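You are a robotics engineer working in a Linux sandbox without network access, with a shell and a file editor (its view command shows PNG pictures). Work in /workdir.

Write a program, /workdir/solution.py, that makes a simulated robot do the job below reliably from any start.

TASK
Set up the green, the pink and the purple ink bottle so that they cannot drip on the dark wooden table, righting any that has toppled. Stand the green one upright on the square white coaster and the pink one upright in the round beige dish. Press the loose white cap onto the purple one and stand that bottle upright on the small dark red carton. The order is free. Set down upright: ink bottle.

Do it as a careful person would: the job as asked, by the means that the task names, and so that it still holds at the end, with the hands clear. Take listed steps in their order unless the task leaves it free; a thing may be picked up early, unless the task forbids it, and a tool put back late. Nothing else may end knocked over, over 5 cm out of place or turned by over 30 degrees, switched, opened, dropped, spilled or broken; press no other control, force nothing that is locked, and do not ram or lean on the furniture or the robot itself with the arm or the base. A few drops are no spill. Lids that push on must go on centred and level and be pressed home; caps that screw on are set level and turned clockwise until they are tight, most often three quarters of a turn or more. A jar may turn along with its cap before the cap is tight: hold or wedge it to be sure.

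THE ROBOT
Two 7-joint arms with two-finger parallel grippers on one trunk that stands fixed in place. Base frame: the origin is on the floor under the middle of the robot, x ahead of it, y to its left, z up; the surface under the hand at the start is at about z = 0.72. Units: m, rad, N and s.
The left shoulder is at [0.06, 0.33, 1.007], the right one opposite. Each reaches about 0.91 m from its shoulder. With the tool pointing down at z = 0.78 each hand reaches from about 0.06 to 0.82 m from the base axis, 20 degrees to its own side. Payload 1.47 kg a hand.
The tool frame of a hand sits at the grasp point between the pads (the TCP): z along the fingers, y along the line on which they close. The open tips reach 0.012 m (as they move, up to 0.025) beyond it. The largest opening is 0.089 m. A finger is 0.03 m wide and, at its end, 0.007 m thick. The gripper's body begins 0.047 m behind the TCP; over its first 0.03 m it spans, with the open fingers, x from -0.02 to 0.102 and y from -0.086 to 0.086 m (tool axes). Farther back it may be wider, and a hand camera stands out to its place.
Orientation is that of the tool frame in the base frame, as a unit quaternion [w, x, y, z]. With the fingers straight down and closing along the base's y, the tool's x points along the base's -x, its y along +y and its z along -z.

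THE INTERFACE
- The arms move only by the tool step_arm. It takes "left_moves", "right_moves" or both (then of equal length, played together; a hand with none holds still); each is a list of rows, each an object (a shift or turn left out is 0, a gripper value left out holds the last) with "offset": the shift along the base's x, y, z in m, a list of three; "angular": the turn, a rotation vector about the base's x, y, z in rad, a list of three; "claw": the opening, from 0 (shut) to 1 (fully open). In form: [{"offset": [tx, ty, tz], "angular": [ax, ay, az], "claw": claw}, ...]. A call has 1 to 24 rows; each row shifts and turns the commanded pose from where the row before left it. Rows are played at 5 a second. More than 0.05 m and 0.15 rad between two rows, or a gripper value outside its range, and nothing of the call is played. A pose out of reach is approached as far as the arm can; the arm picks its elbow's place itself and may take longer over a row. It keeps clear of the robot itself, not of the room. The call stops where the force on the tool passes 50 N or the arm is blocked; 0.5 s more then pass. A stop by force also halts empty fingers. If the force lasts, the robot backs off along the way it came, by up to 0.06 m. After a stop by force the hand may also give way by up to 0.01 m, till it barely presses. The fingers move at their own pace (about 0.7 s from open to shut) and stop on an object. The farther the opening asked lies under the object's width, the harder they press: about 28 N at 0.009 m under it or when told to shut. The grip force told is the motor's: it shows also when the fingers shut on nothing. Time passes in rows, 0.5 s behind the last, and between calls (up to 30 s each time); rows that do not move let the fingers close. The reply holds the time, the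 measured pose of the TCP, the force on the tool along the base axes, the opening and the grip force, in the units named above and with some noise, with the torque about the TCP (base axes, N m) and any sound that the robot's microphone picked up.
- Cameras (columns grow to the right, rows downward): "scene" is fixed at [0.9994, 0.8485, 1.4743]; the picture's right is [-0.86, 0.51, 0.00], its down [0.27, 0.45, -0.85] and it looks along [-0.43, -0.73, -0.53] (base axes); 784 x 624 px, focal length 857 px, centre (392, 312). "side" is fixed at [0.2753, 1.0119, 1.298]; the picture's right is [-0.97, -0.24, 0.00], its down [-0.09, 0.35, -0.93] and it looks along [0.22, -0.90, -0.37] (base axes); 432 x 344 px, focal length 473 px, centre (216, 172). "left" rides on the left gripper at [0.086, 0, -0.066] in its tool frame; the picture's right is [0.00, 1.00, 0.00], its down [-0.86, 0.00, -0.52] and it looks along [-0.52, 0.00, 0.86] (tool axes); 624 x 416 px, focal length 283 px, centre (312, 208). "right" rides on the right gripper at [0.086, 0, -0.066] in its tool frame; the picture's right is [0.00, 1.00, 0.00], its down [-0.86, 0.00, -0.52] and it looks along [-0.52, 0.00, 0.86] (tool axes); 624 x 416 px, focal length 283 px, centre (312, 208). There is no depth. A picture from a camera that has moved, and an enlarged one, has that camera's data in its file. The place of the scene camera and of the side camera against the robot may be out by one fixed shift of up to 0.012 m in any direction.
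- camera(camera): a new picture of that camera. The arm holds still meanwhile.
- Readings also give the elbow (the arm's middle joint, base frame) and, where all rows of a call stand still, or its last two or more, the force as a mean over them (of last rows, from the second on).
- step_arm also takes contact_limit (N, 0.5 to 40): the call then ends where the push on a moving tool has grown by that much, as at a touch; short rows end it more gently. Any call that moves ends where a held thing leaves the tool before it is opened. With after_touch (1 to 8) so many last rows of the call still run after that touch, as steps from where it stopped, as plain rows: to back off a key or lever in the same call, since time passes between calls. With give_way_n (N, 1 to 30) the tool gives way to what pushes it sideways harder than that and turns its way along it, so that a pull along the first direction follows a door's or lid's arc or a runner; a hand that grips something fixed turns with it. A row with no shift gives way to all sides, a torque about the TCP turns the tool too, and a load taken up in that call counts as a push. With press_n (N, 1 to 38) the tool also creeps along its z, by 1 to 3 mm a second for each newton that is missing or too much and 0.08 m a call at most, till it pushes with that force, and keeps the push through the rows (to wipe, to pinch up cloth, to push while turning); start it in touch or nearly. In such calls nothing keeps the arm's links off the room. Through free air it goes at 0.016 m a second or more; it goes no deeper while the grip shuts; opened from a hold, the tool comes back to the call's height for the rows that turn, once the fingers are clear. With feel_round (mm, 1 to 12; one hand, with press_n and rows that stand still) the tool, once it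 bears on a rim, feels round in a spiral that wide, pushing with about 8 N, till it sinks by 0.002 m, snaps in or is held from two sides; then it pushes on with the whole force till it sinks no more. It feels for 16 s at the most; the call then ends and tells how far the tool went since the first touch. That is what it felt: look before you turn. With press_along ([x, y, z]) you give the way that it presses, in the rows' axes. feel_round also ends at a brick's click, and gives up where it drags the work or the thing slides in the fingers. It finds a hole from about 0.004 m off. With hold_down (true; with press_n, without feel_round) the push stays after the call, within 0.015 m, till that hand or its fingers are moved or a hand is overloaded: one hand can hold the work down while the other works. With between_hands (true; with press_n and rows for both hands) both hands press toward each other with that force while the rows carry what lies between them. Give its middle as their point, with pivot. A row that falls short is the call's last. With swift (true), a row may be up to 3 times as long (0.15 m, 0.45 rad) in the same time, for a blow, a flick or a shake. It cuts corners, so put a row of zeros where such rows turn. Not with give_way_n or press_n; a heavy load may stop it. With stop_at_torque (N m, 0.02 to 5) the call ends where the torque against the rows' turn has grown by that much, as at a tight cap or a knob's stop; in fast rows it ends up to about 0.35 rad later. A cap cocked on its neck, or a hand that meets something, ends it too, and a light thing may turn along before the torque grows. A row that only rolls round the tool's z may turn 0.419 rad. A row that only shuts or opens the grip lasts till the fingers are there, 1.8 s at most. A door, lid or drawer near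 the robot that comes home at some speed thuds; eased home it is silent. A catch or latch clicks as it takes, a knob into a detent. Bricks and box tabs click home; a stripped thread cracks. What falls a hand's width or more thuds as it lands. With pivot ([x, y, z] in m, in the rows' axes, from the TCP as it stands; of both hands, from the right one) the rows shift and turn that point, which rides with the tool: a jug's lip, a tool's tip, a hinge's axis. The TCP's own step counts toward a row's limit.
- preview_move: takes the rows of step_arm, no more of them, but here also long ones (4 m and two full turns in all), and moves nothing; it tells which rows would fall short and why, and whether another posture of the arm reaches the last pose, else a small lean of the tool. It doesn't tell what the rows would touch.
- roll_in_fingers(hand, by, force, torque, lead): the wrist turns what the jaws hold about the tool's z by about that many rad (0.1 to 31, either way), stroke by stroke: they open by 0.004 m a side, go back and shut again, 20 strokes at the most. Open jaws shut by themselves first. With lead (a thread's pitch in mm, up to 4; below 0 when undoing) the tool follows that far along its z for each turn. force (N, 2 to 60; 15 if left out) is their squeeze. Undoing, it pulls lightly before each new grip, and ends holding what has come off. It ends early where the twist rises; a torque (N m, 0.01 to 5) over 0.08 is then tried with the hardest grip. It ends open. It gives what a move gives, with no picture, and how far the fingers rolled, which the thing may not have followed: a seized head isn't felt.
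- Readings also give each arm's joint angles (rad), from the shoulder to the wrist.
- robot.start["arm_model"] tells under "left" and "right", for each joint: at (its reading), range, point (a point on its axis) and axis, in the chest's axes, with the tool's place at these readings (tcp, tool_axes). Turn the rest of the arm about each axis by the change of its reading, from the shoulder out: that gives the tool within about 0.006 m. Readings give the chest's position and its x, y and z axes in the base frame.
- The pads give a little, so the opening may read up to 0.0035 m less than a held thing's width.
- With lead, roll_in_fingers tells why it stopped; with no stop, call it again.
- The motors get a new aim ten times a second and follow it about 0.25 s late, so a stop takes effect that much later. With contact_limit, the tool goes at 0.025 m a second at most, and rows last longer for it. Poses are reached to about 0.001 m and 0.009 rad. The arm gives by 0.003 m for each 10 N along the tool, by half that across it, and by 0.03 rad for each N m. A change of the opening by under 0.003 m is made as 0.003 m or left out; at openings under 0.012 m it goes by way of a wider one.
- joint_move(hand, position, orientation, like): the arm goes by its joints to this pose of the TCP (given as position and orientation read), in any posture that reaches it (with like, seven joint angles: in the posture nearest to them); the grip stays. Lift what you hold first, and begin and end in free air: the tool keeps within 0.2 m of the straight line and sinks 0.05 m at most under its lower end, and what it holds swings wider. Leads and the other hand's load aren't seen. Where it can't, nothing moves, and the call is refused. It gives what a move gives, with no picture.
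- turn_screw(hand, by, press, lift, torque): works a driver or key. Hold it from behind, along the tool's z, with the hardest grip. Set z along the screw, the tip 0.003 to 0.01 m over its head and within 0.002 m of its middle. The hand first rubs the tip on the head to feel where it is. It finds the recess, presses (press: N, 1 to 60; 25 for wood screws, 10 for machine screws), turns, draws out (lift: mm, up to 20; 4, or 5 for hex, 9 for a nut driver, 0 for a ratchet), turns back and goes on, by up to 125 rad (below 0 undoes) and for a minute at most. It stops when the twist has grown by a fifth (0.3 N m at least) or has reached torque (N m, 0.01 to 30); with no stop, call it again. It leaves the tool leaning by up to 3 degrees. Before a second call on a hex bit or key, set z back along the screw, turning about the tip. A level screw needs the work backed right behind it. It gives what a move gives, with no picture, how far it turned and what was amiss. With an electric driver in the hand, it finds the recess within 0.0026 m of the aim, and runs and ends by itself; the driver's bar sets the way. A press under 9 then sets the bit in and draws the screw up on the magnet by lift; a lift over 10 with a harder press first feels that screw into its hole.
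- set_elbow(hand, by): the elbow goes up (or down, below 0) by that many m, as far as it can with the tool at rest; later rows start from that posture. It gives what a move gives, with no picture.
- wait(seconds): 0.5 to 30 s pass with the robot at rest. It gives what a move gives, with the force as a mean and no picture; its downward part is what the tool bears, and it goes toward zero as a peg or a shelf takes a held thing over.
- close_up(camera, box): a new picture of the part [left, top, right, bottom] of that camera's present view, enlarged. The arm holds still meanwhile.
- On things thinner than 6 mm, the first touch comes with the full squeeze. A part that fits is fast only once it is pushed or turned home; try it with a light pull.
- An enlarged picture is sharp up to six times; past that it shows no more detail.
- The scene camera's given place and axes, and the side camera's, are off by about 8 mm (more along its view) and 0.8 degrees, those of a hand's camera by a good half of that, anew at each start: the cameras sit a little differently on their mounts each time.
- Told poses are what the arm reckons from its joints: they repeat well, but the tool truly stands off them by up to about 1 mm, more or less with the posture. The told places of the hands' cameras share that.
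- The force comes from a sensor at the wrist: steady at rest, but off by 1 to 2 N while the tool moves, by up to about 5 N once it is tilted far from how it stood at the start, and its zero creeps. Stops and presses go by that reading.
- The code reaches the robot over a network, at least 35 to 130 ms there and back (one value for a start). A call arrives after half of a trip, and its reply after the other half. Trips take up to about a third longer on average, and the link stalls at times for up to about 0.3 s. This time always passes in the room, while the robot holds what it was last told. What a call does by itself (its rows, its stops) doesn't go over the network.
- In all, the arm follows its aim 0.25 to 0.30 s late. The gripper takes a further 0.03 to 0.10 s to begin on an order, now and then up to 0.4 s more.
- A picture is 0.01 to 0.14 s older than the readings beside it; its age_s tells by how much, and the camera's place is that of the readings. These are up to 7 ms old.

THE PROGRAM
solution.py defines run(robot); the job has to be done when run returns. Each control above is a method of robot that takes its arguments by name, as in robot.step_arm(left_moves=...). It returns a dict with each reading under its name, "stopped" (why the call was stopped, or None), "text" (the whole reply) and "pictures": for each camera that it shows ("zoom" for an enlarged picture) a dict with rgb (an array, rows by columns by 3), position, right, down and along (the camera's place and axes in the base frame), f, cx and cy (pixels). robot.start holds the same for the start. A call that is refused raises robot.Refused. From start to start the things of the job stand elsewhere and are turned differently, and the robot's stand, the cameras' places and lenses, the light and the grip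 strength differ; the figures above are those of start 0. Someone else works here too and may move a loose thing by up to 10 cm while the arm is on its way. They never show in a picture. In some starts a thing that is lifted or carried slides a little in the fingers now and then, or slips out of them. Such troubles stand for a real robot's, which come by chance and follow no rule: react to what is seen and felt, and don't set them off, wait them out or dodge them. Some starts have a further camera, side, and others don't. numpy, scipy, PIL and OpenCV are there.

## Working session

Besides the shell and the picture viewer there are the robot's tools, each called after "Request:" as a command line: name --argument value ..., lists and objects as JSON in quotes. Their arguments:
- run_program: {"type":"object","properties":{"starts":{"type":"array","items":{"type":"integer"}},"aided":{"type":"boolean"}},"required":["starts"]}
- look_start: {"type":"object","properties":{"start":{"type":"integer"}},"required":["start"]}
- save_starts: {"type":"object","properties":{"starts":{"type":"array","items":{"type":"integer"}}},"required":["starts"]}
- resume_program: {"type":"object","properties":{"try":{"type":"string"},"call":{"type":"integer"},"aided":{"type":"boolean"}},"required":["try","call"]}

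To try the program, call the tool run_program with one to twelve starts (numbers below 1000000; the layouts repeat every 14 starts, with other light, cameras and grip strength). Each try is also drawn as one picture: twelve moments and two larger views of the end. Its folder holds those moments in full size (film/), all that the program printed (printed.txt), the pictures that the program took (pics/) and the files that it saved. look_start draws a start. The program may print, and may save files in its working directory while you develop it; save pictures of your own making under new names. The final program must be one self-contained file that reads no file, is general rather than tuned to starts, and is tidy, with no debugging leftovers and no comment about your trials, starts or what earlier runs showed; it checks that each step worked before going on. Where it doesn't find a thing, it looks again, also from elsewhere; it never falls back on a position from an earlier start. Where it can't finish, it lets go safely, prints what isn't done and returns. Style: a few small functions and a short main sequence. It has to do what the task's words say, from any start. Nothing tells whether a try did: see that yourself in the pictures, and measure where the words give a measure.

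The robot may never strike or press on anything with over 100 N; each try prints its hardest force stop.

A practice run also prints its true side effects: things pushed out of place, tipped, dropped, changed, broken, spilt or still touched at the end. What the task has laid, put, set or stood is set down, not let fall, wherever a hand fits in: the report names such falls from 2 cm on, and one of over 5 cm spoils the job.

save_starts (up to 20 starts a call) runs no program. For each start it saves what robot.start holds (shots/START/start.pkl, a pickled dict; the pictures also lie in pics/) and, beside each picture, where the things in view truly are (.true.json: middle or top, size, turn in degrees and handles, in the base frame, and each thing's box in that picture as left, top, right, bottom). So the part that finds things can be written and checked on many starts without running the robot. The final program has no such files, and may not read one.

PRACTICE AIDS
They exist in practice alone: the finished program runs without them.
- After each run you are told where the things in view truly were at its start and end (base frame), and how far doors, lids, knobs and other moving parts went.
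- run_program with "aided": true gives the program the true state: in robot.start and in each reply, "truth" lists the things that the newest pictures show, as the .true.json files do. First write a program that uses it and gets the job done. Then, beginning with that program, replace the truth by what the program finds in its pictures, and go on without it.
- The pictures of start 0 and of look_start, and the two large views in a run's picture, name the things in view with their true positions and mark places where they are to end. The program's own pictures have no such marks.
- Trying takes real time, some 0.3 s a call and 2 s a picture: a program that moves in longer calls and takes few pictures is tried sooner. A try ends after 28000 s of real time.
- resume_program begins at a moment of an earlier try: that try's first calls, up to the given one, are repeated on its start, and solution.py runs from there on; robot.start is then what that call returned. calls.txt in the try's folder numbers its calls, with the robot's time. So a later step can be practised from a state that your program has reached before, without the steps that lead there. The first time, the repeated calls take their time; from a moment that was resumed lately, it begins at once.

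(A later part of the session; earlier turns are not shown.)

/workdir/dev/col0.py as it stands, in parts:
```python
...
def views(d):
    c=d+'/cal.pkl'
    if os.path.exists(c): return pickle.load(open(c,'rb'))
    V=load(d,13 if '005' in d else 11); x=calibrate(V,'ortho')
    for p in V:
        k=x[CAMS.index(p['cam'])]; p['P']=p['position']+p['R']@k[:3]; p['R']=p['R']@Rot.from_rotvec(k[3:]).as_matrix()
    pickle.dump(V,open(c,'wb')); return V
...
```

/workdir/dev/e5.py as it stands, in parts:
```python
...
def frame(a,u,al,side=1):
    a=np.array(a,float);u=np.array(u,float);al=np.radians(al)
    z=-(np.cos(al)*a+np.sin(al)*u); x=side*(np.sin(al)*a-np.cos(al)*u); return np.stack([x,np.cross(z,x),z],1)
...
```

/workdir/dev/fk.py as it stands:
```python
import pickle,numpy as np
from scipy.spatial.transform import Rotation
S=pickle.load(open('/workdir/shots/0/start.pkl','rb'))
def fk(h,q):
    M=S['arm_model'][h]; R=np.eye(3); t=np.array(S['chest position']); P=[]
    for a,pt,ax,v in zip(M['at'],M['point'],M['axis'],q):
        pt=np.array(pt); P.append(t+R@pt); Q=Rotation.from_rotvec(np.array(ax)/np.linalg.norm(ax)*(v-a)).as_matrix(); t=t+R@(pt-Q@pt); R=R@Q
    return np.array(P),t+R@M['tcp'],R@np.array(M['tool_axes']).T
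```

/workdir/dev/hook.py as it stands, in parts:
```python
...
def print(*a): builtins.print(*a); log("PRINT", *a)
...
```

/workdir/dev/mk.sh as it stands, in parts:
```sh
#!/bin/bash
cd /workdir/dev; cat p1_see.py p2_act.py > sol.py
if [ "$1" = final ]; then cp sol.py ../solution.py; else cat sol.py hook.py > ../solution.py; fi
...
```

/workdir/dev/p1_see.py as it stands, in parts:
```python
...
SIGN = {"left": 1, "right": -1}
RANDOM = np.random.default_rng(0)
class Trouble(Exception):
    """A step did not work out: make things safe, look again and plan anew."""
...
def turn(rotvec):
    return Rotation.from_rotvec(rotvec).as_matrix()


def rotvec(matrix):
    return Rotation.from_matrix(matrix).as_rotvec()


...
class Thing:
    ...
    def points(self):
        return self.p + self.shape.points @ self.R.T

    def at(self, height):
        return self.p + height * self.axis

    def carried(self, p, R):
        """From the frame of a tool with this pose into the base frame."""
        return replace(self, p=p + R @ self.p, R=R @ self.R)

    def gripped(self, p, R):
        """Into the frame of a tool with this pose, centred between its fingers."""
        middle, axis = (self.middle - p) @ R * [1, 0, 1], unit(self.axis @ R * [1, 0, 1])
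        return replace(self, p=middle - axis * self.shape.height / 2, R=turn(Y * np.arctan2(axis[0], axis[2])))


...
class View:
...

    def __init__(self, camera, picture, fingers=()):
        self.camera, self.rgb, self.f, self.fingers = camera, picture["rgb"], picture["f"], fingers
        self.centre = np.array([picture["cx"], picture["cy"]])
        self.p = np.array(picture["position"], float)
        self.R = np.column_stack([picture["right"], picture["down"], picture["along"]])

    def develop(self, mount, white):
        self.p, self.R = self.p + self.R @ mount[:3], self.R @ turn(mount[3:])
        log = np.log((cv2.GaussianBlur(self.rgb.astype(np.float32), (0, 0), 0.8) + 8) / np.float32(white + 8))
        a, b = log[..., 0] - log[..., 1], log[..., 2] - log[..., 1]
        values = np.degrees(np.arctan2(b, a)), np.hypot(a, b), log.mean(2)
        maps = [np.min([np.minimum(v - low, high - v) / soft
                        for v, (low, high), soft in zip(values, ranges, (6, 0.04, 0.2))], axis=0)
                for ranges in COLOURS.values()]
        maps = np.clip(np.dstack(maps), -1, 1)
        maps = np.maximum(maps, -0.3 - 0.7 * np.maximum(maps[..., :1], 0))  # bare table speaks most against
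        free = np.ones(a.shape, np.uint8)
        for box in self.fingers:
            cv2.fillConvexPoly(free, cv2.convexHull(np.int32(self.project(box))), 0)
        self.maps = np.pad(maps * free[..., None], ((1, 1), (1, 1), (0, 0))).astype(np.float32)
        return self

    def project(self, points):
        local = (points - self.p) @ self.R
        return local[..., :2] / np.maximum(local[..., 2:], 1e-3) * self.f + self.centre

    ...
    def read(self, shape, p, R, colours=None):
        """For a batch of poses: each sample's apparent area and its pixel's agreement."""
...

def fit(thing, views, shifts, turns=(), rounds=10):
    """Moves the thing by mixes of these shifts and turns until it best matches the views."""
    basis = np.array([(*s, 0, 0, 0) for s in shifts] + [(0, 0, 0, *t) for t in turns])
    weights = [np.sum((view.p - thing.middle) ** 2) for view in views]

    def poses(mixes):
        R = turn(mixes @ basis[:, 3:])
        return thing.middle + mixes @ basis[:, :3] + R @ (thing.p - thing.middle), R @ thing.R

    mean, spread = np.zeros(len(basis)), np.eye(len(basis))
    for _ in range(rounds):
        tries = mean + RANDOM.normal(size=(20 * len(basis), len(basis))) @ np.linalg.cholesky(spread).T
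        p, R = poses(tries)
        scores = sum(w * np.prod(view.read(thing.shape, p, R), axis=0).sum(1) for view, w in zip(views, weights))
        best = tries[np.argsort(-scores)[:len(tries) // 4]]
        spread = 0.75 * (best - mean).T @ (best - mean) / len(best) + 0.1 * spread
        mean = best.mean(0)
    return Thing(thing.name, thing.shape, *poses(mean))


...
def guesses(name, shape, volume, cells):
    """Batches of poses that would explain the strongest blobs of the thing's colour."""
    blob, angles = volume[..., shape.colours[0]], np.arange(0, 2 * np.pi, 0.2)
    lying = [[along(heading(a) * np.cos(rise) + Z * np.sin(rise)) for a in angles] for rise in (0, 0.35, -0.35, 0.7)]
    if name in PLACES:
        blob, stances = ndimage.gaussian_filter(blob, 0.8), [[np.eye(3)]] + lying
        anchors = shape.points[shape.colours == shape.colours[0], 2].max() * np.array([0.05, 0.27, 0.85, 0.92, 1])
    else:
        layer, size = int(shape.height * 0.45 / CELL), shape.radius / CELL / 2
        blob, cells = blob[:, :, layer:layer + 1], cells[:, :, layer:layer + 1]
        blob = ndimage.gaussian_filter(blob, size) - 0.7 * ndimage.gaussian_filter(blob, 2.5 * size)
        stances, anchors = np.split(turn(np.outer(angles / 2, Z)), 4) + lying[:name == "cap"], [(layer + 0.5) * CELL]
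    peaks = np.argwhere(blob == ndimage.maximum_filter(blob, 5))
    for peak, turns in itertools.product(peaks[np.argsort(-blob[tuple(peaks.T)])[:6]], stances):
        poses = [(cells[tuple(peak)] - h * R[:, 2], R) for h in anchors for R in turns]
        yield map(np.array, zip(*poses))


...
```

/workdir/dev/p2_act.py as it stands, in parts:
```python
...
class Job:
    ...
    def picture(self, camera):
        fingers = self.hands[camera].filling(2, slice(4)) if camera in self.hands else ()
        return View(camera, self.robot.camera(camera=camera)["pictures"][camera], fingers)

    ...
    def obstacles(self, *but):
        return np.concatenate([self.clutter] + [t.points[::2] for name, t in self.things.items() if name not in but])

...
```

```bash
cd /workdir/dev && cp p2_act.py p2_act.v2 && python - <<'E'
s=open('p1_see.py').read()
def rep(a,b):
    global s
    assert s.count(a)==1,(s.count(a),a)
    s=s.replace(a,b)
rep('''def rotvec(matrix):''','''def spin(axis, angles):
    return turn(np.multiply.outer(angles, axis))


def rotvec(matrix):''')
rep('''    def __init__(self, camera, picture, fingers=()):
        self.camera, self.rgb, self.f, self.fingers = camera, picture["rgb"], picture["f"], fingers
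''','''    def __init__(self, camera, picture, blinds=()):
        self.camera, self.rgb, self.f, self.blinds = camera, picture["rgb"], picture["f"], blinds
''')
rep('''        for box in self.fingers:
            cv2.fillConvexPoly(free, cv2.convexHull(np.int32(self.project(box))), 0)
''','''        for part in self.blinds:
            if ((part - self.p) @ self.R[:, 2]).min() > 0.02:
                cv2.fillConvexPoly(free, cv2.convexHull(np.int32(self.project(part))), 0)
''')
rep('''def fit(thing, views, shifts, turns=(), rounds=10):
    """Moves the thing by mixes of these shifts and turns until it best matches the views."""
    basis = np.array([(*s, 0, 0, 0) for s in shifts] + [(0, 0, 0, *t) for t in turns])
    weights = [np.sum((view.p - thing.middle) ** 2) for view in views]
''','''def gain(thing, p, R, views):
    """How much better than its present pose these poses match; showing more of it gains nothing."""
    score, total = 0, 1e-9
    for view in views:
        area, agrees = view.read(thing.shape, np.r_[thing.p[None], p], np.r_[thing.R[None], R])
        area = area * np.sum((view.p - thing.middle) ** 2)
        seen = (area * (agrees != 0)).sum(1) + 1e-9
        score += (area * agrees).sum(1) * np.minimum(1, seen[0] / seen)
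        total += seen[0]
    return (score[1:] - score[0]) / total


def fit(thing, views, shifts, turns=(), rounds=10):
    """Moves the thing by mixes of these shifts and turns until it best matches the views."""
    basis = np.array([(*s, 0, 0, 0) for s in shifts] + [(0, 0, 0, *t) for t in turns])
''')
rep('''        p, R = poses(tries)
        scores = sum(w * np.prod(view.read(thing.shape, p, R), axis=0).sum(1) for view, w in zip(views, weights))
        best = tries[np.argsort(-scores)[:len(tries) // 4]]
''','''        best = tries[np.argsort(-gain(thing, *poses(tries), views))[:len(tries) // 4]]
''')
rep('np.split(turn(np.outer(angles / 2, Z)), 4)','np.split(spin(Z, angles / 2), 4)')
open('p1_see.py','w').write(s)
E
cat > p2_arm.py <<'E'


# ---------------------------------------------------------------- arms and hands

UPPER_ARM, FOREARM, WRIST = np.array([[0.0525, 0, 0.293], [-0.0775, 0, 0.3425], [-0.076, 0, 0.2468]])
FLANGE = np.diag([-1.0, -1, 1])
JOINT_RANGES = np.array([[-3.05, -2.02, -3.05, -0.05, -3.05, -1.65, -3.05], [3.05, 2.05, 3.05, 3.15, 3.05, 3.1, 3.05]])
FINGER_TIP = 0.025
FULL_OPENING = 0.089


def leaning(yaw, lean):
    """The tool's axes when it leans from straight down towards a heading, the camera on top."""
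    return spin(Z, yaw) @ spin(Y, -lean) @ np.diag([1.0, -1, -1])


def effort(q, other):
    """How unlike two postures are."""
    return (q - other) ** 2 @ [0.3, 1, 0.3, 1, 1, 1, 1]


def hand_boxes(opening, held=None):
    """Low and high corners of boxes round the hand's +y half and its load, in the tool's frame."""
    w = opening / 2
    boxes = [((-0.015, w, 0.012), (0.015, w + 0.007, FINGER_TIP)),
             ((-0.015, w, -0.016), (0.015, w + 0.013, 0.012)),
             ((-0.016, w, -0.033), (0.016, w + 0.026, -0.016)),
             ((-0.02, w, -0.047), (0.02, w + 0.044, -0.033)),
             ((-0.027, -1, -0.09), (0.027, max(0.051, w + 0.05), -0.047)),
             ((-0.04, -1, -0.16), (0.04, 0.052, -0.09)),
             ((-0.052, -1, -0.3), (0.052, 0.052, -0.16)),
             ((0, -1, -0.13), (0.103, 0.013, -0.049))]
    if held:
        r = held.shape.radius
        boxes += [(held.at(h) - r, held.at(h) + r) for h in np.linspace(r, held.shape.height - r, 5)]
    return np.array(boxes)


def lowest(p, R, boxes):
    """The height of the lowest corner of the boxes and their mirror images."""
    picks = itertools.product((0, 1), (-1, 1), (0, 1))
    corners = np.concatenate([np.c_[boxes[:, i, 0], side * boxes[:, 1, 1], boxes[:, k, 2]] for i, side, k in picks])
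    return p[..., 2] + (R[..., 2, :] @ corners.T).min(-1)


def kept_above(floor, p, R, opening):
    """How far back along its axis the tool must stay for its fingertips to clear the floor."""
    return np.maximum(floor + 0.002 - lowest(p, R, hand_boxes(opening)[:1]), 0) / np.maximum(-R[..., 2, 2], 0.01)


class Obstacles:
    def __init__(self, points, table):
        self.points, self.table, self.tree = points, table, cKDTree(points)

    def distance(self, points):
        return np.minimum(self.tree.query(points, distance_upper_bound=0.13)[0], points[:, 2] - self.table)

    def gap(self, p, R, boxes):
        """The room round a tool's boxes, up to 0.03 m; below zero where something is inside."""
        local = (self.points - p) @ R
        local[:, 1] = abs(local[:, 1])
        local = local[((local > boxes[:, 0].min(0) - 0.03) & (local < boxes[:, 1].max(0) + 0.03)).all(1), None]
        return np.maximum(boxes[:, 0] - local, local - boxes[:, 1]).max(2).min(initial=0.03)


class Arm:
    """The kinematics of one arm."""

    def __init__(self, name):
        self.name, self.sign = name, SIGN[name]
        self.shoulder = np.array([0.06, 0.33 * self.sign, 1.007])
        self.senses = np.array([-self.sign, 1] * 3 + [-self.sign])

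    def links(self, q):
        """Elbow, wrist and the tool's pose for these joint angles."""
        frames = list(itertools.accumulate(map(spin, [Z, Y] * 4, (q * self.senses).T), np.matmul))
        elbow = self.shoulder + frames[2] @ UPPER_ARM
        wrist = elbow + frames[3] @ FOREARM
        return elbow, wrist, wrist + frames[5] @ WRIST, frames[6] @ FLANGE

    def postures(self, p, R):
        """Joint angles that reach a batch of poses, sampled by the last joint, and the pose of each."""
        pose, q7, flipped = map(np.ravel, np.meshgrid(range(len(p)), np.linspace(-2.9, 2.9, 59), (False, True)))
        last = R[pose] @ FLANGE @ spin(Z, -q7)
        reach = np.einsum("nij,ni->nj", last, p[pose] - self.shoulder) - WRIST
        a, b = np.linalg.norm([UPPER_ARM, FOREARM], axis=1)
        cos4 = ((reach ** 2).sum(1) - a ** 2 - b ** 2) / (2 * a * b)
        q4 = np.arccos(np.clip(cos4, -1, 1)) + np.arccos(UPPER_ARM @ FOREARM / a / b)
        arm = spin(Y, -q4) @ UPPER_ARM + FOREARM
        sin5 = -reach[:, 1] / arm[:, 0]
        q5 = np.arctan2(sin5, np.where(flipped, -1, 1) * np.sqrt(np.maximum(1 - sin5 ** 2, 0)))
        q6 = np.arctan2(arm[:, 0] * np.cos(q5), arm[:, 2]) - np.arctan2(reach[:, 0], reach[:, 2])
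        upper = last @ spin(Y, -q6) @ spin(Z, -q5) @ spin(Y, -q4)
        lean = np.where(upper[:, 0, 2] >= upper[:, 2, 0], 1, -1)
        q1, q3 = np.arctan2(*(lean * upper[:, 1::-1, 2].T)), np.arctan2(lean * upper[:, 2, 1], -lean * upper[:, 2, 0])
        q2 = lean * np.arccos(np.clip(upper[:, 2, 2], -1, 1))
        q = np.c_[q1, q2, q3, q4, q5, (q6 + 2.4) % (2 * np.pi) - 2.4, q7] * self.senses
        valid = (abs(cos4) < 1) & (abs(sin5) < 1)
        return q[valid], pose[valid]

    def strain(self, q, obstacles):
        """Low where the elbow is up and in, the wrist is clear and no joint is near its end."""
        elbow, wrist, _, _ = self.links(q)
        excess = np.c_[(0.2 - np.minimum(q - JOINT_RANGES[0], JOINT_RANGES[1] - q)) / 0.07, (0.7 - q[:, 3]) / 0.08,
                       (abs(self.sign * elbow[:, 1] - 0.31) - 0.18) / 0.02, (-0.12 - elbow[:, 0]) / 0.02,
                       (0.2 - wrist[:, 0]) / 0.02, (0.09 - obstacles.distance(wrist)) / 0.008]
        return np.exp(excess).sum(1) + 2 * (1.3 - elbow[:, 2]) + 0.02 * (q[:, ::2] ** 2).sum(1)

    def best_postures(self, p, R, obstacles, near=None, loyalty=0.05):
        """For a batch of poses: the least strain (infinite if out of reach) and its joint angles."""
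        q, pose = self.postures(p, R)
        cost = self.strain(q, obstacles) + (0 if near is None else loyalty * effort(q, near))
        costs, best, order = np.full(len(p), np.inf), np.zeros((len(p), 7)), np.argsort(-cost)
        costs[pose[order]], best[pose[order]] = cost[order], q[order]
        return costs, best


class Hand(Arm):
    def __init__(self, robot, name, readings):
        super().__init__(name)
        self.robot, self.readings, self.other = robot, readings, None
        self.held = None  # the thing in the fingers, in the tool's frame
        self.engaged = None  # the opening that frees the fingers, while they are round a thing

    @property
    def pose(self):
        w, x, y, z = self.readings[self.name + "_orientation"]
        return np.array(self.readings[self.name + "_position"]), Rotation.from_quat([x, y, z, w]).as_matrix()

    @property
    def joints(self):
        return np.array(self.readings[self.name + "_joint angles"])

    @property
    def width(self):
        return self.readings[self.name + "_gripper_width"]

    @property
    def load(self):
        return self.held.carried(*self.pose)

    def parts(self, count):
        """Lattices of points that fill the convex parts of the hand and the forearm."""
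        (p, R), (elbow, wrist, _, _) = self.pose, self.links(self.joints)
        steps = np.array(list(itertools.product(np.linspace(0, 1, count), repeat=3)))
        boxes = np.maximum(hand_boxes(self.width), [-1, 0, -1])
        forearm = np.linspace(elbow, wrist, count)[:, None] + (steps - 0.5) * 0.11
        return [p + (low + steps * (high - low)) * [1, side, 1] @ R.T
                for low, high in boxes for side in (1, -1)] + [forearm.reshape(-1, 3)]

    def check_load(self):
        if self.held and self.width < 2 * self.held.shape.radius - 0.0045:
            name, self.held = self.held.name, None
            raise Trouble(f"the {name} left the fingers")

    def note(self, reply, may_stop):
        self.readings.update(reply)
        self.check_load()
        self.other.check_load()
        if reply["stopped"] and not may_stop:
            raise Trouble(f"the {self.name} hand was stopped: {reply['stopped']}")
        return reply

    def play(self, rows, may_stop=True, **options):
        return self.note(self.robot.step_arm(**{self.name + "_moves": rows}, **options), may_stop)

    def swing(self, q):
        """Goes to these joint angles on a straight line through joint space."""
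        path = np.linspace(self.joints, q, int(abs(q - self.joints).max()) + 2)[1:]
        for like, p, R in zip(path, *self.links(path)[2:]):
            orientation = np.roll(Rotation.from_matrix(R).as_quat(), 1).tolist()
            self.note(self.robot.joint_move(hand=self.name, position=p.tolist(), orientation=orientation,
                                            like=like.tolist()), False)

    def move(self, p, R=None, opening=None, **options):
        """Moves the tool on a short straight line."""
        start, R0 = self.pose
        shift, twist = p - start, np.zeros(3) if R is None else rotvec(R @ R0.T)
        count = int(max(np.linalg.norm(shift), np.linalg.norm(twist) / 3) / 0.035) + 1
        row = {"offset": (shift / count).tolist(), "angular": (twist / count).tolist()}
        self.play([row if opening is None else {**row, "claw": opening / FULL_OPENING}] * count, False, **options)
        if np.linalg.norm(self.pose[0] - p) > 0.008:
            raise Trouble(f"the {self.name} hand fell short")

    def move_exactly(self, p, R, **options):
        self.move(p, R, **options)
        for _ in range(3):
            error = p - self.pose[0]
            if np.linalg.norm(error) > 0.0006:
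                self.play([{"offset": (0.6 * error).tolist()}, {}])

    def touch_down(self, most):
        """Sinks gently until the hand meets something; returns whether it did."""
        rows = [{"offset": [0, 0, -0.0012]}] * min(24, int(most / 0.0012))
        return bool(self.play(rows, contact_limit=2)["stopped"])

    def set_fingers(self, opening):
        self.play([{"claw": opening / FULL_OPENING}])

    def grip(self, thing):
        diameter = 2 * thing.shape.radius
        self.set_fingers(diameter - 0.009)
        if not -0.004 < self.width - diameter < 0.002:
            raise Trouble(f"the fingers did not close on the {thing.name}")
        self.held = thing.gripped(*self.pose)

    def let_go(self):
        self.held = None
        self.set_fingers(self.engaged)
        p, R = self.pose
        self.engaged = None
        self.move(p - 0.065 * R[:, 2])
E
cat > k2.py <<'E'
import time,pickle
exec(open('p1_see.py').read()); exec(open('p2_arm.py').read())
from fk import fk
O=Obstacles(np.array([[9,9,9.]]),.72)
for h in SIGN:
    A=Arm(h); q=RANDOM.uniform(-1.5,1.5,(5,7)); q[:,3]+=1.9
    e,w,p,R=A.links(q); print('fk',max(abs(fk(h,x)[1]-a).max() for x,a in zip(q,p)).round(4),max(abs(fk(h,x)[2]-a).max() for x,a in zip(q,R)).round(4))
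    Q,i=A.postures(p,R); _,_,p2,R2=A.links(Q); print('ik',len(Q),abs(p2-p[i]).max(),abs(R2-R[i]).max(), [round(float(np.sqrt(effort(Q[i==k],q[k]).min())),2) for k in range(5)])
    for x,y,z,yaw,lean in [(0.50, 0.07, 0.31, -0.09, 0.58), (0.72, 0.08, 0.27, -0.17, 0.38),(0.66, 0.28, 0.28, -1.48, 0.91), (0.44, 0.28, 0.31, -0.61, 0.87),(0.47, 0.30, 0.31, -0.61, 0.8),(.527,.033,.212,-1.15,1.57),(.47,-.127,.07,-.77,1.54),(.44,.16,.12,0,0),(.8,0.05,.02,0,0.1)]:
        t0=time.time(); c,b=A.best_postures(np.array([[x,y*A.sign,.72+z]]),leaning(yaw*A.sign,lean)[None],O); e,w,_,_=A.links(b[0])
        if h=='left': print((x,y,z),c.round(2),b.round(1),e.round(2),w.round(2),'%.4f'%(time.time()-t0))
E
python k2.py
```

```text
fk 0.0002 0.0002
ik 360 2.220446049250313e-15 3.164135620181696e-15 [0.62, 0.02, 0.02, 0.11, 0.13]
(0.5, 0.07, 0.31) [0.01] [[ 0.4 -0.2  0.2  2.3 -0.4  0.6  0.8]] [0.04 0.32 1.3 ] [0.33 0.14 1.21] 0.0008
(0.72, 0.08, 0.27) [0.15] [[ 0.3  0.5  0.1  1.4 -0.2  0.9  0.3]] [0.25 0.26 1.23] [0.57 0.13 1.19] 0.0006
(0.66, 0.28, 0.28) [0.22] [[-0.1  0.5 -0.1  1.5  1.   1.5 -2. ]] [0.24 0.36 1.24] [0.58 0.45 1.18] 0.0006
(0.44, 0.28, 0.31) [0.13] [[-0.7 -0.3  0.2  2.5 -2.  -0.9  1.3]] [0.03 0.29 1.3 ] [0.32 0.46 1.17] 0.0006
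(0.47, 0.3, 0.31) [0.13] [[-0.4 -0.2 -0.   2.3 -2.2 -0.8  1.5]] [0.06 0.33 1.3 ] [0.37 0.47 1.2 ] 0.0006
(0.527, 0.033, 0.212) [0.35] [[-0.4  0.9  0.6  2.2 -1.2 -1.1 -0.1]] [0.31 0.4  1.15] [0.42 0.26 0.86] 0.0006
(0.47, -0.127, 0.07) [0.99] [[-0.4  1.5  1.   2.2  2.7  1.1  2.1]] [0.35 0.39 1.01] [0.34 0.09 0.84] 0.0006
(0.44, 0.16, 0.12) [0.04] [[ 1.   0.  -0.6  2.4  0.   0.7  0.4]] [0.11 0.3  1.3 ] [0.37 0.19 1.09] 0.0005
(0.8, 0.05, 0.02) [inf] [[0. 0. 0. 0. 0. 0. 0.]] [0.11 0.33 1.3 ] [0.03 0.33 1.64] 0.0005
fk 0.0003 0.0001
ik 544 1.2295719997723609e-14 1.6583956430338276e-14 [0.07, 0.11, 0.11, 0.07, 0.02]
```

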